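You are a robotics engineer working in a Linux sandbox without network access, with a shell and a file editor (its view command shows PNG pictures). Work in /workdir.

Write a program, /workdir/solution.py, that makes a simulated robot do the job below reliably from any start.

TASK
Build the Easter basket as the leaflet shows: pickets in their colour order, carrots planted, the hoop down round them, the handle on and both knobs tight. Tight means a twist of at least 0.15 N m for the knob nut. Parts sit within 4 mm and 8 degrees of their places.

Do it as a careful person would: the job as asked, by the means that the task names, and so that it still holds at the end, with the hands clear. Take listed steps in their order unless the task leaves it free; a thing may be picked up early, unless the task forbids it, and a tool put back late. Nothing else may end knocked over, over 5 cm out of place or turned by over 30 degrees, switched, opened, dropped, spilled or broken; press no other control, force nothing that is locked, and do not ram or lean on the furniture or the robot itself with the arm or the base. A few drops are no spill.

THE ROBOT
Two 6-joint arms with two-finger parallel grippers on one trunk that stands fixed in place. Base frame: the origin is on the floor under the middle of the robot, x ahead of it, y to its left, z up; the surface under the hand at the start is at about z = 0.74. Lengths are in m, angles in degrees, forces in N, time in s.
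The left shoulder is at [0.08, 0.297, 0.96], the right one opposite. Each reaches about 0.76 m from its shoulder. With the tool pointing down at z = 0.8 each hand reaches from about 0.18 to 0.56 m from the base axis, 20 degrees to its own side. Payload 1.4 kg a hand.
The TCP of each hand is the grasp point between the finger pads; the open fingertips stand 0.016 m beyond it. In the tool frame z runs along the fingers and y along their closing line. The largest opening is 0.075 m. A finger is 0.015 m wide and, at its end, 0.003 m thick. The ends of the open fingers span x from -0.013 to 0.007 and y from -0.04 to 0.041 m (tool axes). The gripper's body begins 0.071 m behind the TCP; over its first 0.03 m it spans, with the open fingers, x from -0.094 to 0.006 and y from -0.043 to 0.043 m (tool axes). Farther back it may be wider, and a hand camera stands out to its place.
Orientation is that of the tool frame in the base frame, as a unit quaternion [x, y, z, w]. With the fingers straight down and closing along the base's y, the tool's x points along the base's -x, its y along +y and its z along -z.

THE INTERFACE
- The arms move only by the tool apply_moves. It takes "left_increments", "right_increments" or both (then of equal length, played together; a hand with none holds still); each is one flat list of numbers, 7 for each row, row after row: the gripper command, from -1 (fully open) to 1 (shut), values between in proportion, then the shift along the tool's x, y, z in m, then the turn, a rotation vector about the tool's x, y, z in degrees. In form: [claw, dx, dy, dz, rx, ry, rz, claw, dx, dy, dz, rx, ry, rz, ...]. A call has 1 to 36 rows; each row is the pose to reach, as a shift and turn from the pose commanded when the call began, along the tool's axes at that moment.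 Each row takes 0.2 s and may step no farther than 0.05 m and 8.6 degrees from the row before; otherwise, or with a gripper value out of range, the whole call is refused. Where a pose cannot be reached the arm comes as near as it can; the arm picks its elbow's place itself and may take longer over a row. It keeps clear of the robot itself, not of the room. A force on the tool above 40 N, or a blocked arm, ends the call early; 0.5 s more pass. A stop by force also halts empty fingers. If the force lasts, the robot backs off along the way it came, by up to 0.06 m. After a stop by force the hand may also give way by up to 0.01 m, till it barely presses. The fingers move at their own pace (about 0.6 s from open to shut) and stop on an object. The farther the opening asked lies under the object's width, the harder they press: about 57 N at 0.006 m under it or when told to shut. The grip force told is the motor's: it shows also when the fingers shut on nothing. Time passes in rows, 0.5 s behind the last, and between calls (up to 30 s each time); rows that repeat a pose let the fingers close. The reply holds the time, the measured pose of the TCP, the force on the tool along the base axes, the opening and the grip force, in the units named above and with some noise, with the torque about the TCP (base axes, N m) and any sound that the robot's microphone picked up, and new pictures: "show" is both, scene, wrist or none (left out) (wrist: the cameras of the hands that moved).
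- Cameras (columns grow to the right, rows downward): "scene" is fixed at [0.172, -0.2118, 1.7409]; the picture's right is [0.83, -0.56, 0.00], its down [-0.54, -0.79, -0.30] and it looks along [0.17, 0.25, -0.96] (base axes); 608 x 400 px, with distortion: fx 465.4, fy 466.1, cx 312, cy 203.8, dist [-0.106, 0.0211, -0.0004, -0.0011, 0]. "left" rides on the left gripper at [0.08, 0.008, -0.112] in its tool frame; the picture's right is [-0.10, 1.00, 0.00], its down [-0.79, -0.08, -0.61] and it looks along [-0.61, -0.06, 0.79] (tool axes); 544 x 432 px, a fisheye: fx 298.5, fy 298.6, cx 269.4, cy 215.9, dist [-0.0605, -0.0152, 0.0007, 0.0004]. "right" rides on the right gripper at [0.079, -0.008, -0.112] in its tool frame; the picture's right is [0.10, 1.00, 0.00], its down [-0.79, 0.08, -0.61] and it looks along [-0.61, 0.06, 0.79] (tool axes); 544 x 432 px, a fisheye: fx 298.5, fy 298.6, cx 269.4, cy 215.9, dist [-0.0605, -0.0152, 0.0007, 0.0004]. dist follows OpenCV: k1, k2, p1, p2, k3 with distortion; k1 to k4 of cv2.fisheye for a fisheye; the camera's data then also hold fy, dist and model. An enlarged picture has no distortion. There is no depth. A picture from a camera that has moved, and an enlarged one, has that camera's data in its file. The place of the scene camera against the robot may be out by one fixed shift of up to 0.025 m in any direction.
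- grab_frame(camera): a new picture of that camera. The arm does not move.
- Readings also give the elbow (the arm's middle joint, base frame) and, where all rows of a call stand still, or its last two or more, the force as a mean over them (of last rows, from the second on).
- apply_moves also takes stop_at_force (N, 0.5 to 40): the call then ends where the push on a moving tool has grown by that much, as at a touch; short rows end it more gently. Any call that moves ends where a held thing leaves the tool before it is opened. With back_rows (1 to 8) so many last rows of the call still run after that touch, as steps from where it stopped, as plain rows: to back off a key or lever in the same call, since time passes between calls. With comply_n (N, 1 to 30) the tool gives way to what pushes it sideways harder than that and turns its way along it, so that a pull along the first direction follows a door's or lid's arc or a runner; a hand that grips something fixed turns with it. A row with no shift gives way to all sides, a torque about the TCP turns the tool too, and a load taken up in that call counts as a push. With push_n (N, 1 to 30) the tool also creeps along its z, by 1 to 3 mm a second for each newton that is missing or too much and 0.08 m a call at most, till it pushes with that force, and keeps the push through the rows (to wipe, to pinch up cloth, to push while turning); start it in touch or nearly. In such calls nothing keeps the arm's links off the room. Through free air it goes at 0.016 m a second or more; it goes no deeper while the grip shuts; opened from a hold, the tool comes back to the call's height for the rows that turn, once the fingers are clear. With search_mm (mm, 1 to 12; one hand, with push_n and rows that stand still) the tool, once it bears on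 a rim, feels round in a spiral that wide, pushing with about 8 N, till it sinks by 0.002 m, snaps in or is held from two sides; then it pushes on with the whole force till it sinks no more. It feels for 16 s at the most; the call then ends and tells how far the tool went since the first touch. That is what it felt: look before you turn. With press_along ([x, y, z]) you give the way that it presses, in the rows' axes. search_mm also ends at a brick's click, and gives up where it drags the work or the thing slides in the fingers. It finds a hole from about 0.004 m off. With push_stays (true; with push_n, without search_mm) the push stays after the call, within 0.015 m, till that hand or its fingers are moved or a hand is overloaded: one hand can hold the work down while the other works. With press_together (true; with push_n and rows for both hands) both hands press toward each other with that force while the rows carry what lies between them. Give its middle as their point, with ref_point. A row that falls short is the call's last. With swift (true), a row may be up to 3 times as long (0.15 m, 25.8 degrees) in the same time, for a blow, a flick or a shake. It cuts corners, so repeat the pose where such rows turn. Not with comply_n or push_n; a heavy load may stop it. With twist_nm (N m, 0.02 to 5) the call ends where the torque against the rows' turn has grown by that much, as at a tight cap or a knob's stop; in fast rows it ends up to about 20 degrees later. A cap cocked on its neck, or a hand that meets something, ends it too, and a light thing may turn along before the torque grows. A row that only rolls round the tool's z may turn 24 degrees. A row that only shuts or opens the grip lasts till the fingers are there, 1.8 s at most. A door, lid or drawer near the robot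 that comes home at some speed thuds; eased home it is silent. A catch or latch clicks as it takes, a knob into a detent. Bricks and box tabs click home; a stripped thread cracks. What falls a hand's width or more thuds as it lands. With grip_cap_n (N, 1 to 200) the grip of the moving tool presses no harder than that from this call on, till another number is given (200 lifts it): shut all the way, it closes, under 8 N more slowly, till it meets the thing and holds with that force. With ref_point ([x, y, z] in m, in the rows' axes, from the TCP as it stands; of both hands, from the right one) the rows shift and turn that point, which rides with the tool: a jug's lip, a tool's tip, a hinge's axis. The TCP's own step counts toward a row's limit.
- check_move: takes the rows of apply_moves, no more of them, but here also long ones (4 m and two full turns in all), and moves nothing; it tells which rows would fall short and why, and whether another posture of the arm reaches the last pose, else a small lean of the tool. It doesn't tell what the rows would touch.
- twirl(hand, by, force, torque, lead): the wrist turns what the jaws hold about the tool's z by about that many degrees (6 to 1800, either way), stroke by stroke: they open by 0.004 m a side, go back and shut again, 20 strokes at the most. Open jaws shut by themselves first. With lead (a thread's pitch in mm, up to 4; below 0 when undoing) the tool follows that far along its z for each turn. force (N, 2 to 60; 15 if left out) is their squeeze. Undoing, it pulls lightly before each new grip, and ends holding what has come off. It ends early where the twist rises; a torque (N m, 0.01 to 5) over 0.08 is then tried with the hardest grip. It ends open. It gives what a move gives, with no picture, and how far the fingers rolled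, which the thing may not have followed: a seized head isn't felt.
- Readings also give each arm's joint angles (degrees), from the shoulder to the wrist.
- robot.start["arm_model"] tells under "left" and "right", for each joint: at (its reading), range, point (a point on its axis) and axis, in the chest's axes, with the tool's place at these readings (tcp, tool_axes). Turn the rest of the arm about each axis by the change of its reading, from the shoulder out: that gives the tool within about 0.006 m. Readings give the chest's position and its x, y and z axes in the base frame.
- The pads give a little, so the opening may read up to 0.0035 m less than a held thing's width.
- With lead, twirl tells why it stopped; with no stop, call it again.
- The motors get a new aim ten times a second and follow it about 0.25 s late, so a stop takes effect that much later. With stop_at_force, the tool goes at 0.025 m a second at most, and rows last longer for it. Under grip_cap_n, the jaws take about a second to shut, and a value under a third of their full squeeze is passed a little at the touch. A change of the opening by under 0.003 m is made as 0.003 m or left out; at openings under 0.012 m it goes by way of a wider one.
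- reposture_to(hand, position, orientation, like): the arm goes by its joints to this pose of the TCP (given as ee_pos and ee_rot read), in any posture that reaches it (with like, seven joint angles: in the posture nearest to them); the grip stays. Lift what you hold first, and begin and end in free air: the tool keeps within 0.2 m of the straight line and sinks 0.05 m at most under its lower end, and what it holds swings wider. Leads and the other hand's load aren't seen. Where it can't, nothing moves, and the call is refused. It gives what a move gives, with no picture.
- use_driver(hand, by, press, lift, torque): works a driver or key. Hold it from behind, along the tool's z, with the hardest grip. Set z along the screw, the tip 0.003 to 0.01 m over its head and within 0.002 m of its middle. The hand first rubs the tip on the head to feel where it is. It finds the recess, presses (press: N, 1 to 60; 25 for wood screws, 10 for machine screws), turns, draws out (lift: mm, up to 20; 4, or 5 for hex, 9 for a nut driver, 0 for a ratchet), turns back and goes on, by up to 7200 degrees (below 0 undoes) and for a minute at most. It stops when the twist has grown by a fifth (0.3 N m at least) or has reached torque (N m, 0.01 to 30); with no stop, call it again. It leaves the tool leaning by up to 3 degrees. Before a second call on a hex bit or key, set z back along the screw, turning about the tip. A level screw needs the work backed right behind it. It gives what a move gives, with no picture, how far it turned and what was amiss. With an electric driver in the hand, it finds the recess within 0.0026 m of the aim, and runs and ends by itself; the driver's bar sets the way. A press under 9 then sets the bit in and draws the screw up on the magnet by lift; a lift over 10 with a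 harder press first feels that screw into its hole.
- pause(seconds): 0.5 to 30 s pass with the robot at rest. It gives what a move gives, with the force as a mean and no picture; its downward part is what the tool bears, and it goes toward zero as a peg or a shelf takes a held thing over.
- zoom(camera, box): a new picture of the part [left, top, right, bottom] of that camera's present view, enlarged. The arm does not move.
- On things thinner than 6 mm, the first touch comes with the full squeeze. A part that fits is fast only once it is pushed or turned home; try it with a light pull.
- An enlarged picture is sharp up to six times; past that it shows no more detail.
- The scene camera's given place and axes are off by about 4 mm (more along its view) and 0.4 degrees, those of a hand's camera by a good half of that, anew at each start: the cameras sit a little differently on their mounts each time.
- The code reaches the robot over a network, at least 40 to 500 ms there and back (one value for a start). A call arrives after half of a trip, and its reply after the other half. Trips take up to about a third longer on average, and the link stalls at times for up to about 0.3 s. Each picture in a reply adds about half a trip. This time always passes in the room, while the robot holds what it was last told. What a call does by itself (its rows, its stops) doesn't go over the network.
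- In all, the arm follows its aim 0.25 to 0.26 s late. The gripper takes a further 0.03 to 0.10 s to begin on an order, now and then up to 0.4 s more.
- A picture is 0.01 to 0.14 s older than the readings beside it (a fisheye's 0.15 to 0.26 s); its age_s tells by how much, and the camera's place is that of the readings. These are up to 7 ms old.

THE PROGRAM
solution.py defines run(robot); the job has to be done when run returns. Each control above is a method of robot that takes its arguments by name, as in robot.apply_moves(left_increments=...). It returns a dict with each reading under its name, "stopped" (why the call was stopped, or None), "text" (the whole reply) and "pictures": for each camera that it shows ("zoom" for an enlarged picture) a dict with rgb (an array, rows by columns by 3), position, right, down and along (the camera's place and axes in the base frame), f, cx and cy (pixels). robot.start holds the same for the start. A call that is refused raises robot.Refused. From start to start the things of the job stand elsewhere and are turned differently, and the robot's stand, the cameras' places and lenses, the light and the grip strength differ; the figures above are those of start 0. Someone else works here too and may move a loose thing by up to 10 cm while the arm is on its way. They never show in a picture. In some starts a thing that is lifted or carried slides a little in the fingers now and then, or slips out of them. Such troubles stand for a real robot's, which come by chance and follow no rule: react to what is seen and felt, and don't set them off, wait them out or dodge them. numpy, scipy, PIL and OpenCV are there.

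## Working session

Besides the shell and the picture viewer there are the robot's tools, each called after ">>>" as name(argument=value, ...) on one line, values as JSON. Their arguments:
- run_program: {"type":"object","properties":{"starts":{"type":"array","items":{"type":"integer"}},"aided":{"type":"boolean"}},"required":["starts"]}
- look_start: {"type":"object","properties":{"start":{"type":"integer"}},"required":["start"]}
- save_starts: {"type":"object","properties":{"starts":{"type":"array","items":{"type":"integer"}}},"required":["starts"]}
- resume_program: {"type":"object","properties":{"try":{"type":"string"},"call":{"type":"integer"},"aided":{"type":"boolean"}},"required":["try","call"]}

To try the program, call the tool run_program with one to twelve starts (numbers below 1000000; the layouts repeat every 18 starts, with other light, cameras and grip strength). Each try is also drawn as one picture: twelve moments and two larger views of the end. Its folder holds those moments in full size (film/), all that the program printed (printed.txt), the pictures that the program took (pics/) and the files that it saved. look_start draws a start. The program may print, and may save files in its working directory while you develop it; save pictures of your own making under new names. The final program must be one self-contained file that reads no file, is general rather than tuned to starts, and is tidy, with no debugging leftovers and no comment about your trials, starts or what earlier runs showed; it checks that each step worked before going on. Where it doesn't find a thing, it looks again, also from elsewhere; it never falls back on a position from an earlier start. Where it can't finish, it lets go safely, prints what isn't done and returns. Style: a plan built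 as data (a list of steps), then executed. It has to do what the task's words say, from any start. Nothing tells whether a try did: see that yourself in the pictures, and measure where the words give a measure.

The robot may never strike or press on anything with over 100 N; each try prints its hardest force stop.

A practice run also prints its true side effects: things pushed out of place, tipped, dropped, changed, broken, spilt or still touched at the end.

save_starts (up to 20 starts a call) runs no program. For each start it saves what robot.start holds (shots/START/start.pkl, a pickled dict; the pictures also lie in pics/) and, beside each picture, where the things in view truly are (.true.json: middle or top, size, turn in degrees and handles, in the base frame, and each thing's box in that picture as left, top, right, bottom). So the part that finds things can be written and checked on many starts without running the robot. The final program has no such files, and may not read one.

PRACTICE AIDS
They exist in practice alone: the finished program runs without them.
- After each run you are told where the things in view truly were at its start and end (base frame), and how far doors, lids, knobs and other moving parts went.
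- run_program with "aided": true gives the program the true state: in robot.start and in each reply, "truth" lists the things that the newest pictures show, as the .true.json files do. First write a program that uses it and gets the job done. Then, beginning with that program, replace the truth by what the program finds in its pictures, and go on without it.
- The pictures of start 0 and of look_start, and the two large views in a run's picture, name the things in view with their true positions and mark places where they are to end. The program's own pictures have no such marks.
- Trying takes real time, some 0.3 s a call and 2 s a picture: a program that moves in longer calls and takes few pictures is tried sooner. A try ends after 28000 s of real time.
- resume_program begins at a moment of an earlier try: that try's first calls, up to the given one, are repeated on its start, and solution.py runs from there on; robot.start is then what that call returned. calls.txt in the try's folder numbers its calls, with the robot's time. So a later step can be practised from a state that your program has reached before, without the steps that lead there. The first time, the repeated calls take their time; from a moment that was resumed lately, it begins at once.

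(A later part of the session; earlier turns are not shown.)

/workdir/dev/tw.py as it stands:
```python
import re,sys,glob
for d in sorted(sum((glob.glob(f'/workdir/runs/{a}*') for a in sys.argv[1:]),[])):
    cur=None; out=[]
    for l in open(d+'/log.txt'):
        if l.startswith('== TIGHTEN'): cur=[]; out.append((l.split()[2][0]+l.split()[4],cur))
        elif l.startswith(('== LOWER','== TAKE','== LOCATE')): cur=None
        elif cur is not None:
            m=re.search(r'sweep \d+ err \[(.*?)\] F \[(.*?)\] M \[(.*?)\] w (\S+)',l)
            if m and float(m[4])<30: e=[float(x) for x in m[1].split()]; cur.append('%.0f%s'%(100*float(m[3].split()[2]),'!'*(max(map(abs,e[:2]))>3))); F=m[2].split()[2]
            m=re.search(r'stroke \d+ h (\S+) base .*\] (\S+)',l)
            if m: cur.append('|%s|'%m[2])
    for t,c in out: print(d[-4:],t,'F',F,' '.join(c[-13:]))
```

```bash
cd /workdir && cat src/d_arm.py src/h_plan.py && cat src/k_build.py
```

```text
# ---------------------------------------------------------------- the arms' geometry

SHOULDER_AT = {"left": np.array([0.06, 0.3, 0.96]), "right": np.array([0.06, -0.3, 0.96])}
UPPER_ARM, FOREARM, FOREARM_BEND = 0.264, np.hypot(0.245, 0.06), np.arctan2(0.245, 0.06) / DEG
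WRIST_LINK, HAND_LENGTH, CRANK = 0.074, 0.1663, 0.044
JOINT_LOW = np.array([-140, -88, -180, -88, -88, -118])
JOINT_HIGH = np.array([140, 118, 175, 88, 88, 118])


def links(hand, q):
    """The frames of the six joints and of the tool, at joint angles q (degrees)."""
    steps = (pose(None, SHOULDER_AT[hand]) @ about("z", q[0]), shift(0.02) @ about("y", q[1]),
             shift(z=UPPER_ARM) @ about("y", q[2] - 90), shift(0.245, 0, 0.06) @ about("y", q[3] - 90),
             shift(z=-WRIST_LINK) @ about("x", q[4]), about("z", q[5]), shift(-CRANK, 0, -HAND_LENGTH) @ DOWN)
    return list(itertools.accumulate(steps, np.matmul))


def tool_at(hand, q):
    return links(hand, q)[-1]


def levers(hand, q):
    """The torque that each joint bears for a force and a moment at the TCP."""
    *frames, tool = links(hand, q)
    axes = np.array([frame[:3, k] for frame, k in zip(frames, (2, 1, 1, 1, 0, 2))])
    return np.c_[np.cross(axes, tool[:3, 3] - np.array(frames)[:, :3, 3]), axes]


def joints_for(hand, tools):
    """Joint angles for one tool pose or a stack of them; too far a pose gives an overstretched elbow."""
    x, y, z, p = (tools[..., :3, k] for k in range(4))
    wrist = p - HAND_LENGTH * z - CRANK * x - SHOULDER_AT[hand]
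    swing = np.arctan2(wrist[..., 1], wrist[..., 0])
    out = np.stack([np.cos(swing), np.sin(swing), 0 * swing], -1)
    side = np.stack([-np.sin(swing), np.cos(swing), 0 * swing], -1)
    pitch = np.arctan2(-(z * out).sum(-1), -z[..., 2])
    r = np.hypot(wrist[..., 0], wrist[..., 1]) - 0.02 + WRIST_LINK * np.sin(pitch)
    h = wrist[..., 2] + WRIST_LINK * np.cos(pitch)
    cosine = (r * r + h * h - UPPER_ARM ** 2 - FOREARM ** 2) / (2 * UPPER_ARM * FOREARM)
    bend = np.arccos(np.clip(cosine, -1, 1))
    shoulder = np.arctan2(r, h) - np.arctan2(FOREARM * np.sin(bend), UPPER_ARM + FOREARM * np.cos(bend))
    elbow = bend + (90 - FOREARM_BEND) * DEG
    q = [swing, shoulder, elbow - np.maximum(cosine - 1, 0), pitch + np.pi - shoulder - elbow,
         np.arcsin(np.clip((z * side).sum(-1), -1, 1)), np.arctan2(-(x * side).sum(-1), (y * side).sum(-1))]
    return np.stack(q, -1) / DEG


def slack_of(q):
    """Degrees left to the nearest joint limit; toward the stretched elbow, 2 mm of reach count as a degree."""
    bend = (q[..., 2] - 90 + FOREARM_BEND) * DEG
    stretch = np.where(bend > 0, 1 - np.cos(bend), bend) * UPPER_ARM * FOREARM / (UPPER_ARM + FOREARM)
    return np.minimum(np.minimum(q - JOINT_LOW, JOINT_HIGH - q).min(-1), stretch / (2 * MM) - 0.6)


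# ---------------------------------------------------------------- choosing hands, grasps and stops on the way

Miss = collections.namedtuple("Miss", "x y height lean turn")


class Seat:
    """A pose in a host (None: the room) to which a thing is lowered.

    `levels` are the heights above it (mm) at which the thing passes an edge, `release` the one at which it is let go,
    `marks` the points of the thing that must meet their holes or posts, `over_post` whether they meet posts,
    `spin` the degrees by which the thing is then turned clockwise, and `lift` how high above all edges it comes.
    """

    def __init__(self, host, at, levels=(), release=0.0, marks=((0, 0, 0),), over_post=False, spin=0, kind=None, lift=16):
        self.host, self.at, self.levels, self.release = host, at, levels, release
        self.marks, self.over_post, self.spin, self.kind = np.array(marks, float), over_post, spin, kind
        self.lift, self.hover = lift, max(levels, default=0) + lift
        self.leeway, self.failures = 3.3 if host and not release else 6.5, 0

    def pose(self):
        return self.host.pose() @ self.at if self.host else self.at

    def miss(self, thing):
        """How far the thing is off, in mm and degrees."""
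        off = inverse(self.pose()) @ thing.pose()
        turned = wrapped(yaw_of(off), 360 / len(thing.kind.variants)) * (not thing.kind.round)
        return Miss(*off[:3, 3] / MM, lean_of(off), turned)

    def righted(self, thing):
        """The pose of a thing that leans in here, were it stood upright on its foot."""
        off = inverse(self.pose()) @ thing.pose()
        return self.pose() @ shift(*off[:3, 3]) @ about("z", yaw_of(off))

    def has(self, thing):
        miss, off = self.miss(thing), np.linalg.norm(thing.middle() - carry(self.pose(), thing.shape.middle))
        return thing.seat is self and np.linalg.norm(miss[:3]) < 3.5 and off < 4 * MM and np.hypot(miss.lean, miss.turn) < 7.5

    def next_aim(self, blocked):
        """The offset (x, y, turn) at which the thing will likeliest go in, given those at which it did not."""
        def near(a, b):
            d = (a[:, None] - b)[..., None]
            x, y, _ = self.marks.T * DEG
            return np.hypot(d[..., 0, :] - d[..., 2, :] * y, d[..., 1, :] + d[..., 2, :] * x).max(-1) < 0.6

        if not blocked:
            return np.zeros(3)
        offsets = np.random.default_rng(0).normal(size=(900, 3)) * (1, 1, 0.4 * (len(self.marks) > 1))
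        offsets *= 0.6 + 0.04 * len(blocked)
        return offsets[np.argmax(near(offsets, offsets) @ 0.25 ** near(offsets, np.array(blocked)).sum(1))]


@functools.lru_cache(maxsize=None)
def hand_corners(opening):
    """The points of the hand that may be its lowest, one to a column."""
    fingers = [(x, opening / 2 + y, z) for x, y, z in ((6, 2.8, 16), (-3, 2.8, 16), (-21, 5, -4))]
    body = [(-96, 43, -47), (6, 43, -60), (104, 24, -114), (-82, 27, -205)]
    return np.array([(x * MM, y * side * MM, z * MM, 1) for side in (-1, 1) for x, y, z in fingers + body]).T


def reach_costs(hand, seats, grasps, variants, margin=2.5, floor=TABLE - 0.5 * MM):
    """How ill each grasp suits the arm at each seat, in each of the thing's equal turns; infinite if not at all."""
    poses = np.array([at_mm(z=seat.release) @ seat.pose() for seat in seats])
    tools = poses[:, None, None] @ (variants @ np.array([g.at for g in grasps])[:, None])
    above = np.array([at_mm(z=seat.hover - seat.release) for seat in seats])[:, None, None] @ tools
    behind = tools @ np.array([at_mm(z=-g.approach) for g in grasps])[:, None]
    slack = np.min([hand.slack(t) for t in (tools, above, behind)], 0)
    cost = np.array([g.cost for g in grasps])[:, None] + (2.5, 6) @ np.exp(-np.maximum(slack, 0)[..., None, :] / ((6,), (2.5,)))
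    lowest = (tools[..., 2, :] @ np.array([hand_corners(g.open) for g in grasps])).min(-1)
    cost = np.where((slack > margin) & (lowest > floor), cost, np.inf)
    for k, seat in enumerate(seats):
        if seat.spin:
            cost[k] = np.max([np.roll(cost[k], n, -1) for n in range(seat.spin * len(variants) // 360 + 1)], 0)
    return cost


def narrowness(room_of, cloud, place, seat, grasp, variant):
    """How ill the nearness of the cloud suits a hand that comes to a thing at a place, turns it there and goes."""
    tool = place @ variant @ grasp.at
    room = room_of(open_hand(round(grasp.width)), tool, cloud, 10 * MM, floor=-1)
    for near in (tool, tool @ at_mm(z=-grasp.approach / 2), tool @ at_mm(z=-grasp.approach),
                 *(at_mm(z=h) @ tool for h in np.arange(seat.hover - seat.release, 0, -20)),
                 *(place @ about("z", -a) @ variant @ grasp.at for a in range(seat.spin, 0, -15))):
        room = min(room, room_of(open_hand(round(grasp.open)), near, cloud, 10 * MM, floor=-1))
        if room < 1.5 * MM:
            return np.inf
    return 5 * (1 - room / (10 * MM)) ** 2


def crowding(cell, hand, thing, seat, grasp, variant, cloud):
    """How ill a grasp suits the surroundings of a seat: how near it comes to them, and how much they hide."""
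    place = at_mm(z=seat.release) @ seat.pose()
    riders = [carry(place @ inverse(thing.pose()) @ t.pose(), t.shape.skin) for t in cell.riders(thing)]
    cost = narrowness(hand.room, np.vstack([cloud, *riders]), place, seat, grasp, variant)
    if cost == np.inf:
        return cost
    camera = at_mm(z=8) @ place @ variant @ grasp.at @ cell.mounts[hand.name]
    screens = [screen for screen in cell.screens(camera, thing) if not screen[2]]
    outline = Outline(cell.lenses[hand.name], thing.shape, inverse(camera) @ at_mm(z=8) @ place, screens, 1)
    return cost + 6 * max(0.85 - outline.count / max(outline.whole, 1), 0)


@functools.lru_cache(maxsize=None)
def open_hand(opening):
    return Body([(hand_shape(opening), np.eye(4))])


def plan_moves(cell, thing, goal, stops=(), hooks=()):
    """The cheapest way to get a thing to its goal: its cost, and (seat, hand, grasp, variant) for each take and put."""
    hands, laden = list(cell.hands.values()), bool(cell.riders(thing))
    grasps = hooks or [grasp for grasp in thing.kind.grasps if not (laden and grasp.rough)]
    variants = thing.kind.variants[:1 if laden or hooks else None]
    seats = [Seat(None, thing.pose(), [thing.depth()], lift=goal.lift), goal, *stops]
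    costs = np.stack([reach_costs(hand, seats, grasps, variants) for hand in hands], 1)
    if thing.parent in hands:
        grasps.append(copy.copy(thing.parent.grasp))
        grasps[-1].at, grasps[-1].cost = inverse(thing.at), 0.0
        held = [reach_costs(hand, seats, grasps[-1:], variants, 0 if hand is thing.parent else np.inf, TABLE - 4 * MM)
                for hand in hands]
        costs = np.concatenate([costs, np.stack(held, 1)], 2)
        costs[0] = np.inf
        costs[0, hands.index(thing.parent), -1, 0] = 0
        costs[1, :, -1] += 5 * thing.parent.failures
    costs[1] += np.array([3.0 * bool(g.rough and goal.host) for g in grasps])[:, None]
    costs[2:] += np.array([2.0 * bool(seat.kind) + 5 * seat.failures for seat in stops]).reshape(-1, 1, 1, 1)
    checked, cloud = costs == 0, cell.hindrances(thing)
    for distrust in np.linspace(0.2, 20, 2500):
        hoped = costs + distrust * ~checked
        best = hoped.min(-1).reshape(len(seats), -1)
        to_go = np.where(np.arange(len(seats)) == 1, 0, np.inf)
        for _ in range(4):
            holding = (best + to_go[:, None]).min(0)
            to_go[2:] = (best[2:] + holding).min(1) + 7
        total, here, moves = (best[0] + holding).min(), 0, []
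        if not np.isfinite(total):
            break
        while here != 1 and len(moves) < 10:
            way = (best[here] + holding).argmin()
            there = (best[:, way] + to_go).argmin()
            moves += [(s, *divmod(way, len(grasps))) for s in (here, there)]
            here = there
        moves = [(*move, hoped[move].argmin()) for move in moves]
        if all(checked[move] for move in moves):
            return total, [(seats[s], hands[h], grasps[g], variants[v]) for s, h, g, v in moves]
        for s, h, g, v in {move for move in moves if not checked[move]}:
            costs[s, h, g, v] += crowding(cell, hands[h], thing, seats[s], grasps[g], variants[v], cloud)
            checked[s, h, g, v] = True
    return np.inf, []


def plan_touch(cell, thing, grasps, spin=0):
    """The best way to work on a thing that stays in its seat: the cost, the hand, the grasp and the variant."""
    hands, variants, cloud = list(cell.hands.values()), thing.kind.variants, cell.scenery(thing)
    seat, best = Seat(thing.seat.host, thing.seat.at, spin=spin), (np.inf, None, None, None)
    costs = np.array([reach_costs(hand, [seat], grasps, variants)[0] for hand in hands])
    for h, g, v in zip(*np.unravel_index(np.argsort(costs, None), costs.shape)):
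        if costs[h, g, v] < best[0]:
            cost = costs[h, g, v] + crowding(cell, hands[h], thing, seat, grasps[g], variants[v], cloud)
            if cost < best[0] and not spin:
                cost += narrowness(hands[h].room, cloud, thing.upright(grasps[g].at[2, 3]), seat, grasps[g], variants[v])
            best = min(best, (cost, hands[h], grasps[g], variants[v]), key=lambda way: way[0])
    return best


def table_room(cell, without):
    """For each cell of AREA, how far it is from all things but one, and from unknown table."""
    def filled(points):
        image = np.zeros(AREA.shape[:2], np.uint8)
        return cv2.fillConvexPoly(image, cv2.convexHull(np.stack(cell_of(points)[::-1], -1).astype(np.int32)), 1)

    free = cv2.dilate(filled(cell.ground), np.ones((9, 9), np.uint8))
    for thing in cell.things:
        if thing.found and thing.parent is None and thing not in (without, cell.trunk, cell.backdrop):
            free[filled(thing.corners()) > 0] = 0
    return cv2.distanceTransform(free, cv2.DIST_L2, 5) * GRID


def resting_places(room, kind, rest, stride, turns):
    """Poses all over the table in which a thing could rest, and the room that each leaves round it."""
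    footprint = np.unique(np.rint(carry(rest, kind.shape.skin)[:, :2] / (2 * GRID)), axis=0) * 2 * GRID
    spots = AREA[::stride, ::stride][room[::stride, ::stride] > 0]
    poses = [lying(x, y, yaw) @ rest for yaw in turns for x, y in spots]
    left = [room[cell_of(spots[:, None] + footprint @ about("z", yaw)[:2, :2].T)].min(1) for yaw in turns]
    return np.array(poses), np.concatenate(left)


# ---------------------------------------------------------------- the plan

Step = collections.namedtuple("Step", "title parts seat action finish fetch prepare last_move",
                              defaults=("place", None, None, None, False))
PATIENCE, BOTHER = 8, 1.5
SUNK, INTO_HOLE = PLATE - HOLE_DEPTH, {"levels": [HOLE_DEPTH]}
OVER_POSTS = {"marks": [(-POST_X, 0, 0), (POST_X, 0, 0)], "over_post": True}
NUT_SEAT = POST_TOP + HANDLE_FOOT

PLAN = [
    Step("far row of pickets", [(f"{c} picket", (x, ROW_Y, SUNK)) for c, x in zip(COLOURS[::-1], SLOT_X)], INTO_HOLE),
    Step("outer carrots", [("carrot", (x, 0, SUNK)) for x in HOLE_X[::2]], INTO_HOLE, finish="stand_up"),
    Step("middle carrot", [("carrot", (HOLE_X[1], 0, SUNK))], INTO_HOLE, finish="stand_up"),
    Step("near row of pickets", [(f"{c} picket", (x, -ROW_Y, SUNK)) for c, x in zip(COLOURS, SLOT_X)], INTO_HOLE),
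    Step("hoop", [("hoop", (0, 0, SHOULDER))], {"levels": [STUD_TOP - SHOULDER, POST_TOP - SHOULDER], "release": 27.0, **OVER_POSTS},
         prepare="straighten_pickets"),
    Step("handle", [("handle", (0, 0, POST_TOP))], {"levels": [STUD_TOP - POST_TOP], **OVER_POSTS},
         fetch="draw_out", prepare="straighten_carrots", last_move=True),
    Step("knobs", [("knob nut", (x, 0, NUT_SEAT)) for x in (-POST_X, POST_X)],
         {"levels": [STUD_TOP - NUT_SEAT], "release": 6.0, "over_post": True, "spin": 75}, "screw_on", "tighten"),
]


class Builder(Handler):
    """Works through the plan."""

    def __init__(self, robot, plan):
        super().__init__(robot)
        self.plan, self.fitted, self.tables, self.ready_for, self.troubles = plan, {}, {}, None, 0
        self.seats = [[Seat(self.base, at_mm(*at), kind=self.cell.kinds[kind], **step.seat) for kind, at in step.parts]
                      for step in plan]
        self.goals = sum(self.seats, [])

    def spare(self, goal):
        return [t for t in self.cell.things if t.kind is goal.kind and t not in self.fitted.values()]

    def handicaps(self, goal):
        """The better grasps for a goal, and how narrow each is there once the rest of that step is done."""
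        if goal not in self.tables:
            k = next(k for k, goals in enumerate(self.seats) if goal in goals)
            others = [carry(other.at, other.kind.shape.skin) for other in sum(self.seats[:k + 1], []) if other is not goal]
            cloud, place = np.vstack([self.base.shape.skin, *others]), at_mm(z=goal.release) @ goal.at
            grasps = [g for g in goal.kind.grasps if g.cost < 1.6 and not g.rough][::2 if goal.spin else 1]
            variants = goal.kind.variants[::3 if goal.spin else 1]
            table = np.array([[narrowness(Body.clearance, cloud, place, goal, g, v) for v in variants] for g in grasps])
            table = table if goal.kind.round else np.minimum(table, 2)
            usable = np.isfinite(table).any(0)
            self.tables[goal] = grasps, variants[usable], table[:, usable]
        return self.tables[goal]

    def awkwardness(self, poses, goals):
        """How ill the base at each of these poses would suit the worst of these goals."""
        worst = np.zeros(len(poses))
        for goal in goals:
            if goal not in self.fitted:
                grasps, variants, table = self.handicaps(goal)
                now = [Seat(None, t.pose()) for t in self.spare(goal)]
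                then = [Seat(None, at @ goal.at, goal.levels, goal.release, spin=2 * goal.spin) for at in poses]
                costs = []
                for hand in self.hands:
                    taking = reach_costs(hand, now, grasps, goal.kind.variants).min((0, 2))
                    taking = np.minimum(taking, 5 if self.spare(goal)[0] in self.loose else 9) - [g.cost for g in grasps]
                    costs.append((taking + (reach_costs(hand, then, grasps, variants) + table).min(2)).min(1))
                worst = np.maximum(worst, np.min(costs, 0))
        return worst

    def rehearse(self, at, steps):
        """By how much the rest of these steps would be harder than easy, were the base at that pose."""
        trial = copy.deepcopy(self, {id(x): x for x in (self.cell.robot, self.tables, *self.cell.kinds.values())})
        trial.base.put(None, at, SEATED)
        excess = 0.0
        for k in steps:
            while trial.todo(k):
                cost, goal, thing = trial.next_part(trial.todo(k))
                trial.settle(thing, goal)
                trial.fitted[goal], excess = thing, excess + np.clip(cost - 3, 0, 30)
        return excess

    def station(self, k):
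        """The pose in which the base suits step k best, with an eye to the later steps and to the bother of moving it."""
        base, steps = self.base, range(k, len(self.plan) if self.plan[k].last_move else k + 1)

        def rough_costs(poses):
            costs = np.minimum(self.awkwardness(poses, sum(self.seats[k:steps.stop], [])), 20)
            order = np.argsort(costs)[:250]
            later = [np.minimum(self.awkwardness(poses[order], goals), 7) for goals in self.seats[steps.stop:]]
            return order, costs[order] + 0.6 * sum(later)

        stays = base.pose() @ base.kind.variants[:1 if self.cell.riders(base) else 2]
        options = [(cost + self.rehearse(stays[i], steps), stays[i]) for i, cost in zip(*rough_costs(stays)) if not base.parent]
        poses, room = resting_places(table_room(self.cell, base), base.kind, np.eye(4), 3, range(0, 360, 15))
        poses, room, tried = poses[room > 8 * MM], room[room > 8 * MM], []
        order, costs = rough_costs(poses) if len(poses) else ([], 0)
        for cost, i in sorted(zip(costs + 4 * np.exp(-room[order] / (12 * MM)) + BOTHER, order)):
            best = min((option[0] for option in options), default=np.inf)
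            if cost < best and len(tried) < 10 and all(abs(gap(at, poses[i]) * (1, 1, 0, 0, 0, 0.1)).max() > 0.02 for at in tried):
                cost += plan_moves(self.cell, base, Seat(None, poses[i]))[0]
                if cost < best:
                    tried.append(poses[i])
                    options.append((cost + self.rehearse(poses[i], steps), poses[i]))
        if not options:
            raise Trouble("no room for the base")
        return min(options, key=lambda option: option[0])[1]

    def set_up(self, k):
        """Put the base where it suits step k."""
        seat = Seat(None, self.station(k))
        if np.abs(seat.miss(self.base)).max() > 0.1:
            self.bring(self.base, seat, self.place)
            if self.fitted:
                self.inspect()
        if self.base.pose()[:3, 0] @ seat.at[:3, 0] < 0:
            self.base.turn_round()
        self.ready_for = k

    def todo(self, k):
        return [goal for goal in self.seats[k] if goal not in self.fitted]

    def next_part(self, goals):
        """The cost, the goal and the part: what is begun first, else the farthest goal, so that no neighbour hides it."""
        pairs = [(goal, thing) for goal in goals for thing in self.spare(goal)]
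        pairs = ([(goal, thing) for goal, thing in pairs if thing.parent in self.hands and not self.occupant(goal)]
                 or [(goal, thing) for goal, thing in pairs if thing.seat is goal]
                 or [(goal, thing) for goal, thing in pairs if thing.seat in self.goals] or pairs)
        last = max((goal for goal, _ in pairs), key=lambda g: np.linalg.norm(g.pose()[:3, 3] - SHOULDER_AT["left"]))
        return min(((self.moves_for(thing, goal)[0], goal, thing) for goal, thing in pairs if goal is last), key=lambda part: part[0])

    def pinned(self, goal):
        """Whether the part in this goal is shut in by a knob nut or the handle; for a carrot's sake the handle may come off."""
        above = [other for other in self.goals if other.at[2, 3] > max(goal.at[2, 3], SHOULDER * MM) and self.occupant(other)]
        return any(other.spin or goal.kind.name != "carrot" or self.troubles > 2 for other in above)

    def take_stock(self):
        """After trouble: notice what has left the fingers, and find whatever has got away."""
        for hand in self.hands:
            thing = hand.held()
            if thing and not hand.holds(hand.grasp):
                thing.found, thing.fallen = False, True
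                thing.put(None, thing.pose(), np.zeros((6, 6)))
                self.let_go(hand, hand.grasp)
            elif thing and not thing.found:
                self.feel_for(hand, thing)
        for goal, thing in self.fitted.items():
            if self.pinned(goal) and not (thing.found and goal.has(thing)):
                self.settle(thing, goal)
                thing.found, thing.false_alarms = True, thing.false_alarms + 1
        for thing in self.loose + self.pickets + self.carrots:
            if not thing.found:
                self.locate(thing)
        planted = all(carrot.seat in self.goals and carrot.seat.has(carrot) for carrot in self.carrots)
        self.fitted = {goal: thing for goal, thing in self.fitted.items() if goal.has(thing) and (planted or thing.name != "handle")}

    def clear_away(self, goals=()):
        """Put aside the parts that are in a hand or astray in the basket, unless these goals can use them."""
        held = [hand.held() for hand in self.hands if hand.held() not in (None, self.base)]
        strays = [t for t in self.cell.things if t.seat in self.goals and t not in self.fitted.values()
                  and (t.kind is not t.seat.kind or t.seat.over_post and not t.seat.spin)]
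        for thing in held + strays:
            if not any(goal.kind is thing.kind and self.occupant(goal) in (None, thing) for goal in goals):
                self.bring(thing, self.spare_place(thing), self.place)

    def can_take(self, thing):
        return bool(plan_moves(self.cell, thing, Seat(None, thing.pose(), [thing.depth()]))[1])

    def dig_out(self, thing):
        """Put aside a thing that has fallen onto others, or else the nearest part that may be keeping the fingers from it."""
        def distance(part):
            return cKDTree(carry(thing.pose(), thing.shape.skin)).query(carry(part.pose(), part.shape.skin))[0].min()

        fast = [t for t in self.cell.things if t.seat and (t.seat.spin or self.pinned(t.seat))] + [self.base] * thing.askew
        parts = [t for t in self.cell.things if t.kind.grasps and t not in fast]
        held = [hand.held() for hand in self.hands if hand.held()]
        for part in held + sorted((t for t in parts if distance(t) < 0.04), key=distance):
            if part in held or self.can_take(part):
                return self.bring(part, self.spare_place(part), self.place)
        raise Trouble(f"the {thing.name} lies where it cannot be taken")

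    def draw_out(self, handle):
        """Close to the robot's trunk there is no room for the open fingers."""
        for _ in range(4):
            cramped = not handle.parent and lean_of(handle.pose()) < 10 and handle.middle()[0] < 0.26
            if not (cramped and plan_moves(self.cell, handle, Seat(None, handle.pose()))[0] > 4 and self.swing_out(handle)):
                break

    def straighten_pickets(self):
        """A picket that leans outward in its slot would catch the hoop."""
        for picket in self.pickets:
            picket.loosen(SWAY)
        self.inspect()
        for picket in self.pickets * 2:
            if self.overhang(picket) > 2.5:
                self.clear_away()
                self.straighten(picket)

    def straighten_carrots(self):
        """Under the handle they will be out of reach."""
        for _ in range(2):
            if not any(hand.held() for hand in self.hands) and sum(self.stand_up(c, c.seat) for c in self.carrots):
                self.inspect()

    def advance(self, k):
        """Fit one more part of step k."""
        step = self.plan[k]
        self.clear_away(self.todo(k))
        if step.fetch:
            getattr(self, step.fetch)(self.spare(self.todo(k)[0])[0])
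        mending = all(map(self.occupant, self.todo(k))) and self.troubles < 3 and not self.base.parent
        if self.ready_for != k and not mending and not any(hand.held() not in (None, self.base) for hand in self.hands):
            self.set_up(k)
        if step.prepare:
            getattr(self, step.prepare)()
        cost, goal, thing = self.next_part(self.todo(k))
        if cost == np.inf and thing.parent in self.hands:
            self.bring(thing, self.spare_place(thing), self.place)
            raise Trouble(f"the {thing.name} cannot be brought with the base as it stands")
        if not (goal.has(thing) or step.finish and thing.seat is goal):
            if cost == np.inf and thing.fallen and not self.can_take(thing):
                return self.dig_out(thing)
            if cost == np.inf and thing.seat is goal:
                raise Lost(thing)
            self.bring(thing, goal, getattr(self, step.action))
        if step.finish:
            getattr(self, step.finish)(thing, goal)
        if not goal.has(thing):
            raise Trouble(f"the {thing.name} does not sit right")
        self.fitted[goal] = thing

    def inspect(self):
        """Look the basket over from both sides, and doubt each part that no view confirms."""
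        verdicts = {thing: [] for thing in reversed(self.fitted.values())}
        for carrot in set(self.carrots) & set(verdicts):
            carrot.loosen(carrot.unrest() * np.repeat((0, 1), 3))
        for other in self.hands:
            hand = self.call_witness(other, carry(self.base.pose(), [(0, 0, 0.19)]))
            if hand:
                self.look(hand, self.base)
                view = self.cell.view(hand.name, self.base.corners())
                for thing, seen in verdicts.items():
                    seen.append(self.cell.measure(view, thing))
        for goal, thing in self.fitted.items():
            if (False in verdicts[thing] and True not in verdicts[thing] or not goal.has(thing)) and not self.pinned(goal):
                raise Lost(thing)

    def undone(self):
        return [k for k in range(len(self.plan)) if self.todo(k)]

    def work(self):
        """Do the steps in their order, each checked before the next, trying again after trouble."""
        checked, record = 0, 0
        while self.troubles < PATIENCE and checked < len(self.plan):
            try:
                if not self.cell.backdrop.found:
                    self.survey()
                self.take_stock()
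                k = min(self.undone(), default=len(self.plan))
                unchecked, checked = checked < k, min(checked, k)
                askew = [thing for thing in self.cell.things if thing.askew]
                if askew:
                    self.dig_out(max(askew, key=lambda thing: thing.middle()[2]))
                elif unchecked:
                    self.inspect()
                    checked = k
                else:
                    self.advance(k)
                if len(self.fitted) > record:
                    self.troubles, record = 0, len(self.fitted)
            except Trouble as trouble:
                self.troubles, self.ready_for = self.troubles + 1, None
                print(f"Trying again: {trouble}.")

    def stand_back(self):
        """Put down what is held, and take the hands away."""
        for hand in self.hands:
            thing = hand.held()
            with contextlib.suppress(Trouble):
                if thing:
                    self.bring(thing, self.spare_place(thing), self.place)
            with contextlib.suppress(Trouble):
                if hand.held():
                    hand.glide(shift(z=TABLE - thing.corners()[:, 2].min()) @ hand.pose(), stop_at_force=8)
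            with contextlib.suppress(Trouble):
                if hand.held():
                    thing.put(None, thing.pose(), SEATED)
                    self.let_go(hand, hand.grasp)
                hand.park()
```

```bash
cd /workdir && ./lg.sh 071 2036 505 545 | cut -c1-260 | head -90; cat lg.sh; ls runs/071_start2036/cp
```

```text
[506] t927 r sweep 10 err [1.6 0.8 -0.2 0. 0. 0.1] F [-6.9 1.3 -0.8] w 40.7 0.0
[508] t928 r glide z164.0 err [-0.1 0.2 -1.5 -0.2 0.1 0.5] F [2.6 0.2 -1.] w 40.7 0.0
[509] t930 r grip 0 F [4.2 -1. 0.1] w 25.8 51.6
[510] t935 r sweep 22 err [-0.6 -1.5 -2.5 0.8 -0.2 -0.4] F [-1. -2.6 8.3] w 25.8 52.5
 stroke 135 h 1.7 base [384.5 -64.3] 120.2
[512] t937 r grip 41 F [0.3 -1. -0.7] w 40.7 0.0
[514] t940 r sweep 10 err [-1.1 0.7 0.3 -0.2 0. 0.2] F [-3.1 0.3 0.] w 40.7 0.0
[516] t942 r glide z163.6 err [-1. 0.4 0.5 -0.1 0.1 0.2] F [-3.7 1.3 -0.1] w 40.7 0.1
[517] t943 r grip 0 F [-1.5 0.7 0.1] w 25.8 51.7
[518] t945 r sweep 8 err [-0.7 -1.5 -2.5 -0. 0.4 0.] F [1.8 -0.3 9.1] w 25.8 51.8
 [519] apply_moves stopped in row 7 (right hand): the arm was blocked; the commanded pose is now the measured one stopped in row 7 (right ha
[521] t950 r grip 41 F [-0.3 -0.9 -0.5] w 40.7 0.0
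[522] t952 r glide z183.5 err [-6.3 -4.6 -6. 0.3 2. -0.] F [1.9 1.2 0.1] w 40.7 0.0
Trying again: the right arm stopped: stopped in row 7 (right hand): the arm was blocked; the commanded pose is now the measured one.
CHECKPOINT 522 fitted 13 real 1385
== TIGHTEN right tilt 50
[523] t964 r travel [0.423 -0.169 0.926] err [-7.7 -3.7 -5.2 -0.7 1.5 1.3] F [-0.5 0.8 2.] w 40.7 0.1
[525] t966 r glide z185.8 err [-8.5 -3.5 -6.4 -1.3 1.4 1.8] F [-2.8 0.2 -0.6] w 40.7 0.0
[527] t968 r glide z175.0 err [-6.3 -2.1 -6.2 -0.9 1. 1.2] F [4.5 0.3 0.3] w 40.7 0.1
[529] t970 r glide z163.5 err [-4.8 -0.3 -5.7 -0.9 0.3 1.] F [-0.1 0.1 -0.3] w 40.7 0.0
[531] t972 r glide z163.5 err [-4.3 -0.6 -2.1 -0.6 0.3 0.5] F [0.5 1.1 -0.7] w 40.7 0.1
[532] t974 r grip 0 F [-0.7 0.6 0.6] w 26.0 52.5
[533] t976 r sweep 5 err [-2.8 -3.9 -7.1 0.3 0.9 0.1] F [2.9 0.4 18.7] w 26.0 52.4
 [534] apply_moves stopped in row 5 (right hand): the arm was blocked; the commanded pose is now the measured one stopped in row 5 (right ha
[536] t980 r grip 41 F [-0.2 -0.6 -1.2] w 40.7 0.0
[537] t982 r glide z183.5 err [-5.9 -2.8 -6.1 -0.1 2.3 0.4] F [1.8 1. 0.1] w 40.7 0.2
Trying again: the right arm stopped: stopped in row 5 (right hand): the arm was blocked; the commanded pose is now the measured one.
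CHECKPOINT 537 fitted 13 real 1436
== TIGHTEN right tilt 50
[538] t994 r travel [0.424 -0.169 0.926] err [-2.6 -1.8 -5.3 -0.9 1.2 1.3] F [-0.2 0.1 1.4] w 40.7 0.1
[540] t996 r glide z185.8 err [-1.3 -2.6 -4.3 -0.2 0.9 1.] F [0.9 0.3 -1.] w 40.7 0.1
[542] t998 r glide z175.2 err [-3.7 -1.7 -7.3 -0.5 0.7 1.4] F [-3.5 0.7 1.3] w 40.7 0.0
[544] t1000 r glide z163.7 err [-5.2 -1.2 -6.3 -0.8 0.4 1.2] F [3.3 -1.5 0.9] w 40.7 0.1
#!/bin/sh
# lg.sh RUN START FROM TO [see]: the log between these calls
awk -v a=$3 -v b=$4 '{ if (match(substr($0,1,10), /\[[0-9]+\]/)) n=substr($0,RSTART+1,RLENGTH-2)+0; if (n>=a && n<=b) print }' /workdir/runs/$1_start$2/log.txt | if [ -z "$5" ]; then grep -v " see "; else grep -v "rack share"; fi | sed 's/  */ /g; s/ M \[[^]]*\]//; s/\[ /[/g; s/ \]/]/g' | cut -c1-140
100.pkl
131.pkl
156.pkl
18.pkl
186.pkl
213.pkl
266.pkl
288.pkl
308.pkl
335.pkl
374.pkl
404.pkl
48.pkl
522.pkl
537.pkl
562.pkl
577.pkl
592.pkl
607.pkl
622.pkl
76.pkl
```

```bash
cd /workdir && sed -n 510,537p runs/071_start2036/calls.txt | cut -c1-700; ls runs/071_start2036; cat dev/log.py
```

```text
510 934.9 s apply_moves
511 935.8 s apply_moves
512 937.0 s apply_moves
513 937.2 s zoom
514 940.2 s apply_moves
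515 940.4 s zoom
516 941.6 s apply_moves
517 942.7 s apply_moves
518 945.3 s apply_moves
519 948.0 s apply_moves
520 948.9 s apply_moves
521 950.0 s apply_moves
522 952.3 s apply_moves
523 964.0 s apply_moves
524 964.2 s grab_frame
525 965.9 s apply_moves
526 966.1 s grab_frame
527 968.1 s apply_moves
528 968.3 s zoom
529 970.2 s apply_moves
530 970.4 s zoom
531 972.4 s apply_moves
532 973.5 s apply_moves
533 975.6 s apply_moves
534 977.9 s apply_moves
535 978.9 s apply_moves
536 980.0 s apply_moves
537 982.4 s apply_moves
calls.txt
cp
film
film.png
log.txt
ov
pics
printed.txt
rec.pkl
solution.py

def status(hand, tag, target=None):
    r = hand.cell.robot.last
    e = '' if target is None else 'err %s' % np.r_[(hand.pose()[:3, 3] - target[:3, 3]) / MM, gap(target, hand.pose())[3:] / DEG].round(1)
    print('[%d] t%.0f' % (hand.cell.robot.n, r['clock']), hand.name[0], tag, e, 'F', hand.force, 'M', hand.moment, 'w %.1f' % hand.width, hand.squeeze)
def _wrap(cls, name, before=None, after=None):
    old = getattr(cls, name)
    def new(self, *a, **k):
        if before: before(self, *a, **k)
        out = old(self, *a, **k)
        if after: after(self, *a, **k)
        return out
    setattr(cls, name, new)
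def _gd(g):
    R = g.at[:3, :3] @ DOWN[:3, :3].T
    return 'tilt %.0f%s' % (lean_of(R), ' rough' * g.rough)
_wrap(Hand, 'glide', after=lambda h, t, *a, **k: status(h, 'glide z%.1f' % (t[2, 3] / MM - 740), t))
_wrap(Hand, 'travel', after=lambda h, t, *a, **k: status(h, 'travel %s' % t[:3, 3].round(3), t))
_wrap(Hand, 'grip', after=lambda h, o, **k: status(h, 'grip %.0f' % o))
_wrap(Handler, 'take', before=lambda s, h, t, g, v: print('== TAKE', h.name, t.name, _gd(g), t.pose()[:3, 3].round(3)))
_wrap(Handler, 'lower', before=lambda s, h, t, seat, v: print('== LOWER', h.name, t.name, seat.host and seat.host.name, seat.pose()[:3, 3].round(3)),
      after=lambda s, h, t, seat, v: print('   miss', np.round(seat.miss(t), 1)))
_wrap(Hand, 'sweep', after=lambda h, t, *a, **k: status(h, 'sweep %d' % len(t), t[-1]))
_wrap(Handler, 'stroke', after=lambda s, h, t, d: print('   stroke', d, 'h %.1f' % t.seat.miss(t).height, 'base', (s.base.pose()[:2, 3] / MM).round(1), '%.1f' % yaw_of(s.base.pose())))
_wrap(Handler, 'approach', before=lambda s, h, t, g, v, **k: t.seat and t.seat.spin and print('== TIGHTEN', h.name, _gd(g)))
_na = Seat.next_aim
def _next_aim(s, blocked):
    a = _na(s, blocked)
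    if blocked: print('   BLOCKED', len(blocked), blocked[-1].round(1), 'aim', a.round(1))
    return a
Seat.next_aim = _next_aim
_wrap(Builder, 'inspect', before=lambda s, **k: print('== INSPECT'), after=lambda s, **k: print('   worst', np.abs([g.miss(t) for g, t in s.fitted.items()]).max(0).round(1), 'carrots', [round(g.miss(t).lean, 1) for g, t in s.fitted.items() if t in s.carrots], np.round([s.overhang(p) for p in s.pickets], 1) if len(s.fitted) == 11 else ''))
_wrap(Handler, 'straighten', before=lambda s, t: print('== NUDGE', t.name, '%.1f' % (-t.seat.miss(t).lean if t in s.carrots else s.overhang(t))), after=lambda s, t: print('   now %.1f' % s.overhang(t)))
_wrap(Handler, 'swing_out', before=lambda s, t: print('== SWING', t.middle().round(3), '%.0f' % yaw_of(t.pose())), after=lambda s, t: print('   swung to', t.middle().round(3), '%.0f' % yaw_of(t.pose())))
_sr = Seat.righted
def _righted(s, t):
    print('== RIGHT', t.name, np.round(s.miss(t), 1)); return _sr(s, t)
Seat.righted = _righted
_wrap(Hand, 'sidestep', before=lambda h: print('== SIDESTEP'))
_cw = Finder.call_witness
def _call_witness(s, *a):
    h = _cw(s, *a)
    if not h: print('== NO WITNESS')
    return h
Finder.call_witness = _call_witness
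_wrap(Finder, 'locate', before=lambda s, t: print('== LOCATE', t.name, t.middle().round(3)), after=lambda s, t: print('   found at', t.middle().round(3), 'lean %.0f' % lean_of(t.pose()), 'askew' * t.askew, 'low %.1f' % (t.corners()[:, 2].min() / MM - 740)))
_wrap(Builder, 'dig_out', before=lambda s, t: (checkpoint(s), print('== DIG', t.name)))
class _P(pickle.Pickler):
    def persistent_id(s, o):
        if isinstance(o, Rec): return 'Rec!'
        if isinstance(o, type) and globals().get(o.__name__) is o and o.__module__ == Cell.__module__: return o.__name__
class _Any:
    def __new__(c, *a): return object.__new__(c)
class _U(pickle.Unpickler):
    def persistent_load(s, n): return None if n == 'Rec!' else _Any if n == 'Step' else globals()[n]
def checkpoint(job):
    os.makedirs('cp', exist_ok=True)
    with open('cp/%d.pkl' % job.cell.robot.n, 'wb') as f: _P(f).dump((job, job.cell.robot.n))
    print('CHECKPOINT', job.cell.robot.n, 'fitted', len(job.fitted), 'real %.0f' % (time.time() - job.cell.robot.t0))
def restore(robot, path):
    job, n = _U(open(path, 'rb')).load(); job.cell.robot = Rec(robot); job.cell.robot.n = n
    fresh = kinds()
    for name, kind in job.cell.kinds.items(): kind.__dict__.update(fresh[name].__dict__)
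    for t in job.cell.things: t.__dict__.pop('shape', None)
    job.cell.trunk.at = at_mm(-10, 0, 5)
    job.plan = PLAN; job.troubles = 0
    for t in job.cell.things:
        for k in ('false_alarms', 'fallen', 'askew'): t.__dict__.setdefault(k, 0)
    for step, seats in zip(PLAN, job.seats):
        for (_, at), seat in zip(step.parts, seats):
            dz = at[2] * MM - seat.at[2, 3]; seat.at[2, 3] += dz
            seat.__init__(seat.host, seat.at, kind=seat.kind, **step.seat)
            if abs(dz) > 1e-6 and seat in job.fitted: job.settle(job.fitted[seat], seat)
    for seat in job.rack_slots + job.rack_holes: seat.__init__(seat.host, seat.at, seat.levels)
    for h in job.hands:
        h.__dict__.setdefault('press', 0.0); h.load = h.burden()
        if h.grasp is not None and h.held(): h.grasp = min(h.held().kind.grasps, key=lambda g: abs(g.at - h.grasp.at).sum())
    return job
class Enough(Exception): pass
LIMIT = 99
def _adv(job, k):
    checkpoint(job)
    if len(job.fitted) >= LIMIT: raise Enough
_wrap(Builder, 'advance', before=_adv, after=lambda j, k: print('FITTED', *[(t.name, np.round(g.miss(t), 1)) for g, t in list(j.fitted.items())[-1:]]))
def drive(job, go):
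    try: go()
    except Enough: pass
    except Exception: builtins.print(traceback.format_exc()[-700:])
    r = job.cell.robot
    builtins.print('fitted', len(job.fitted), 'calls', r.n, 'real %.0f busy %.0f' % (time.time() - r.t0, r.busy))
```

```bash
cd /workdir && cat src/e_belief.py && python3 dev/tw.py 071 | cut -c1-250
```

```text
# ---------------------------------------------------------------- what is believed

def doubt(millimetres, degrees):
    """The covariance of a nudge, from its spreads along and about the three axes."""
    return np.diag(np.r_[np.broadcast_to(millimetres, 3) * MM, np.broadcast_to(degrees, 3) * DEG] ** 2)


def seen_from(a):
    """Turns a nudge of a frame into the nudge of the frame that rides on it at a."""
    back, (x, y, z) = a[:3, :3].T, a[:3, 3]
    return np.block([[back, back @ np.array([[0, z, -y], [-z, 0, x], [y, -x, 0]])], [np.zeros((3, 3)), back]])


def doubt_at(a, millimetres, degrees):
    """The same doubt of a frame, for the frame that rides on it at a."""
    return seen_from(a) @ doubt(millimetres, degrees) @ seen_from(a).T


class Belief:
    """One Kalman filter over the errors of the arms, the cameras and all things."""

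    def __init__(self):
        self.cover, self.members = np.zeros((0, 0)), []

    def enrol(self, member, cover):
        start = len(self.cover)
        self.cover = block_diag(self.cover, cover)
        self.members.append(member)
        return slice(start, len(self.cover))

    def relation(self, a, b):
        """The pose of b in a (None: the room), and how it hangs on the errors."""
        if a is None:
            return b.pose(), b.slope()
        place = inverse(a.pose()) @ b.pose()
        return place, b.slope() - seen_from(place) @ a.slope()

    def expect(self, a, b):
        place, slope = self.relation(a, b)
        return place, slope @ self.cover @ slope.T

    def learn(self, a, b, place, information, pull=np.zeros(6)):
        """Take in that b is at `place` in a."""
        total = np.zeros(len(self.cover))
        for _ in range(3):
            now, slope = self.relation(a, b)
            shared = self.cover @ slope.T
            gain = shared @ np.linalg.inv(information @ slope @ shared + np.eye(6))
            step = gain @ (information @ (gap(now, place) + slope @ total) + pull) - total
            total += step
            for member in self.members:
                member.correct(step[member.block])
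        self.cover = self.cover - gain @ information @ shared.T
        self.cover = (self.cover + self.cover.T) / 2


class Node:
    """A frame that is believed to be at `at` in its parent."""

    def __init__(self, belief, at, cover, parent=None):
        self.belief, self.at, self.parent = belief, at, parent
        self.block = belief.enrol(self, cover)

    def pose(self):
        return self.parent.pose() @ self.at if self.parent else self.at

    def slope(self):
        slope = seen_from(self.at) @ self.parent.slope() if self.parent else np.zeros((6, len(self.belief.cover)))
        slope[:, self.block] += np.eye(6)
        return slope

    def correct(self, step):
        self.at = nudged(self.at, step)

    def loosen(self, cover):
        self.belief.cover[self.block, self.block] += cover

    def put(self, parent, at, cover):
        self.parent, self.at = parent, at
        self.belief.cover[self.block] = self.belief.cover[:, self.block] = 0
        self.loosen(cover)

    def pass_to(self, parent):
        """Ride on another parent from now on, without moving."""
        at, slope = self.belief.relation(parent, self)
        change = np.eye(len(self.belief.cover))
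        change[self.block] = slope
        self.belief.cover = change @ self.belief.cover @ change.T
        self.parent, self.at = parent, at

    def rides_on(self, other):
        return self.parent is not None and (self.parent is other or self.parent.rides_on(other))


class Thing(Node):
    def __init__(self, belief, kind):
        super().__init__(belief, np.eye(4), np.zeros((6, 6)))
        self.kind, self.name = kind, kind.name
        self.found, self.fallen, self.askew, self.seat, self.false_alarms = False, False, False, None, 0

    @property
    def shape(self):
        pinched = self.name == "carrot" and isinstance(self.parent, Arm)
        return carrot_shape(round(self.parent.width * 2) / 2) if pinched else self.kind.shape

    def put(self, parent, at, cover):
        super().put(parent, at, cover)
        self.seat, self.askew = None, False

    def loosen(self, cover):
        free = np.r_[np.ones(5), not self.kind.round]
        super().loosen(cover * free * free[:, None])

    def turn_round(self):
        """Swap the names of its two equal ends."""
        signs = np.array([-1, -1, 1, -1, -1, 1])
        self.belief.cover[self.block] *= signs[:, None]
        self.belief.cover[:, self.block] *= signs
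        self.at = self.at @ about("z", 180)

    def middle(self):
        return carry(self.pose(), self.shape.middle)

    def corners(self):
        return carry(self.pose(), self.shape.corners)

    def depth(self):
        """How far (mm) it must be lifted to be out of its seat, or of whatever it may have fallen into."""
        if self.askew:
            return HOLE_DEPTH if self.shape.size < SMALL else STUD_TOP - (self.corners()[:, 2].min() - TABLE) / MM
        return max(self.seat.levels, default=0) - self.seat.miss(self).height if self.seat else 0.0

    def upright(self, height):
        """The pose of its seat, shifted aside as far as it leans at that height."""
        return shift(*carry(self.pose(), (0, 0, height)) - carry(self.seat.pose(), (0, 0, height))) @ self.seat.pose()

    def unrest(self):
        """How it may have moved unnoticed: in the fingers, in its seat, on other things, or on the table."""
        if isinstance(self.parent, Arm):
            return doubt_at(self.at, (4, 0.5, 4), (2, 7, 1.5))
        if self.parent:
            return doubt((0.3, 0.3, 0.5), (5, 5, 1) if self.name == "carrot" else (3, 3, 1))
        if self.askew:
            return doubt_at(shift(*-self.shape.middle), 4, 8)
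        return doubt_at(pose(self.at[:3, :3]), (6, 6, 0), (0, 0, 5))


class Arm:
    """Where the tool truly is, given the motors' readings: a model whose errors the pictures teach."""

    SPREADS = {"offset": np.array([1.5, 1.2, 1.5, 2.5, 2.5, 1.5]), "scale": np.full(6, 0.012),
               "sag": np.array([0, 0.1, 0.3, 0.5, 0.2, 0]), "backlash": np.full(6, 0.04),
               "footing": np.r_[np.array([6, 4, 3]) * MM, np.array([0.35, 0.35, 0]) * DEG],
               "lean": np.array([0.5, 1.2, 0.3, 0.4, 1.0, 0.2]) * DEG,
               "hand": np.r_[np.full(3, 0.5 * MM), np.array([0.2, 0.2, 0.8]) * DEG],
               "slack": np.r_[np.full(3, 0.45 * MM), np.full(3, 0.13 * DEG)]}
    BACKLASH = np.array([0.16, 0.08, 0.04, 0.03, 0.07, 0.04])
    MIDDLE = np.array([0, 30, 75, 60, 0, 0])
    WEIGHTS = ((1, (0, 0, 0.13), 14), (2, (0.12, 0, 0.05), 10), (3, (0, 0, -0.05), 4.5), (4, (0, 0, 0), 4), (5, (0, 0, -0.07), 7))

    def __init__(self, belief, name, q):
        self.belief, self.name, self.parent = belief, name, None
        self.q, self.play, self.load = q, np.zeros(6), (np.zeros(3), 0.0)
        self.spread = np.array(list(self.SPREADS.values()))
        self.error = np.zeros(self.spread.size)
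        self.block = belief.enrol(self, np.eye(self.spread.size))
        self._pose = self._slope = None

    def weight_on_joints(self, q):
        frames, torque = links(self.name, q), np.zeros(6)
        for link, point, weight in (*self.WEIGHTS, (6, *self.load)):
            place = carry(frames[link], point)
            for j in range(1, min(link, 4) + 1):
                lever, axis = place - frames[j][:3, 3], frames[j][:3, 0 if j == 4 else 1]
                torque[j] += weight * (lever[0] * axis[1] - lever[1] * axis[0])
        return torque

    def truly(self, q, play, error=None, load=None):
        error = self.error if error is None else error
        load = self.weight_on_joints(q) if load is None else load
        offset, scale, sag, backlash, footing, lean, hand, slack = error.reshape(-1, 6) * self.spread
        frames = links(self.name, q + offset + scale * (q - self.MIDDLE) + sag * load - (self.BACKLASH + backlash) * play)
        tool = frames[-1]
        tool[:3, :3] = turn(frames[0][:3, :3] @ lean[:3] + lean[3:]) @ tool[:3, :3]
        foot = shift(*SHOULDER_AT[self.name])
        return nudged(nudged(foot, footing) @ inverse(foot) @ tool, hand + slack)

    def reading_for(self, target, play=np.zeros(6)):
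        """The joint readings at which the tool is truly at the target."""
        told = target
        for _ in range(4):
            q = joints_for(self.name, told)
            told = tool_at(self.name, q) @ inverse(self.truly(q, play)) @ target
        return joints_for(self.name, told)

    def pose(self):
        if self._pose is None:
            self._pose = self.truly(self.q, self.play)
        return self._pose

    def slope(self):
        if self._slope is None:
            load = self.weight_on_joints(self.q)
            self._slope = np.array([gap(self.pose(), self.truly(self.q, self.play, self.error + step, load)) / 1e-3
                                    for step in np.eye(len(self.error)) * 1e-3]).T
        slope = np.zeros((6, len(self.belief.cover)))
        slope[:, self.block] = self._slope
        return slope

    def correct(self, step):
        self.error, self._pose = self.error + step, None

    def rides_on(self, other):
        return False

    def moved_to(self, q):
        change = q - self.q
        kept = np.exp(-np.linalg.norm(change) / 12 - min(np.linalg.norm(change), 0.5) / 10)
        slack = slice(self.block.stop - 6, self.block.stop)
        self.belief.cover[slack] *= kept
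        self.belief.cover[:, slack] *= kept
        self.belief.cover[slack, slack] += np.eye(6) * (1 - kept ** 2)
        self.error[-6:] *= kept
        self.q, self.play = q, np.clip(self.play + change / 0.15, -1, 1)
        self._pose = self._slope = None
2034 l30 F 19.4 5! 5! 8! 4 4 |74.6| 2! 10! 8! 26! 28! 37! |74.4|
2034 l5 F 19.4 9 8 4 |74.6| 5 2 8 3 3 11 23 33 |74.6|
2036 r50 F 19.2 1 |120.2| 2 |120.2| 2 |120.1| 5 |120.0| 5 |120.2| 1 |120.2| 6
2036 r50 F 19.2 5!
2036 r50 F 19.2 7! 5! -2! |120.2| 2!
2036 r50 F 19.2 5!
2036 r50 F 19.2 5!
2036 r50 F 19.2 5!
2036 r50 F 19.2 5!
2036 r50 F 19.2 3!
2039 r5 F 19.5 3 4 |-104.9| 3 7 6 4 3 9 23 21 35 |-104.8|
2039 l35 F 19.5 9! 9! 5! 5! 2! 4! |-106.9| 5 9! 11! 23 33 |-107.0|
2040 r5 F 19.4 4 6 3 4 |-90.2| 7 5 6 7 |-90.1| 27 32 |-90.0|
2040 r5 F 19.4 8 5 8 |-93.8| 6 6 6 4 6 11 22 40 |-93.8|
2041 r20 F 18.8 7 4 5 4 3 |-104.2| 6 9 12 20 25 31 |-104.1|
2041 l5 F 18.8 8 7 6 |-105.6| 3 4 6 10 4 12 29 36 |-105.4|
2044 r5 F 18.6 4 5 2 6 |89.4| 1 7 6 5 5 17 37 |89.5|
2044 r35 F 18.6 |88.7| 8! 8! 11! 17! 13! 14! 16 9 |88.7| 28! 32! |88.6|
```

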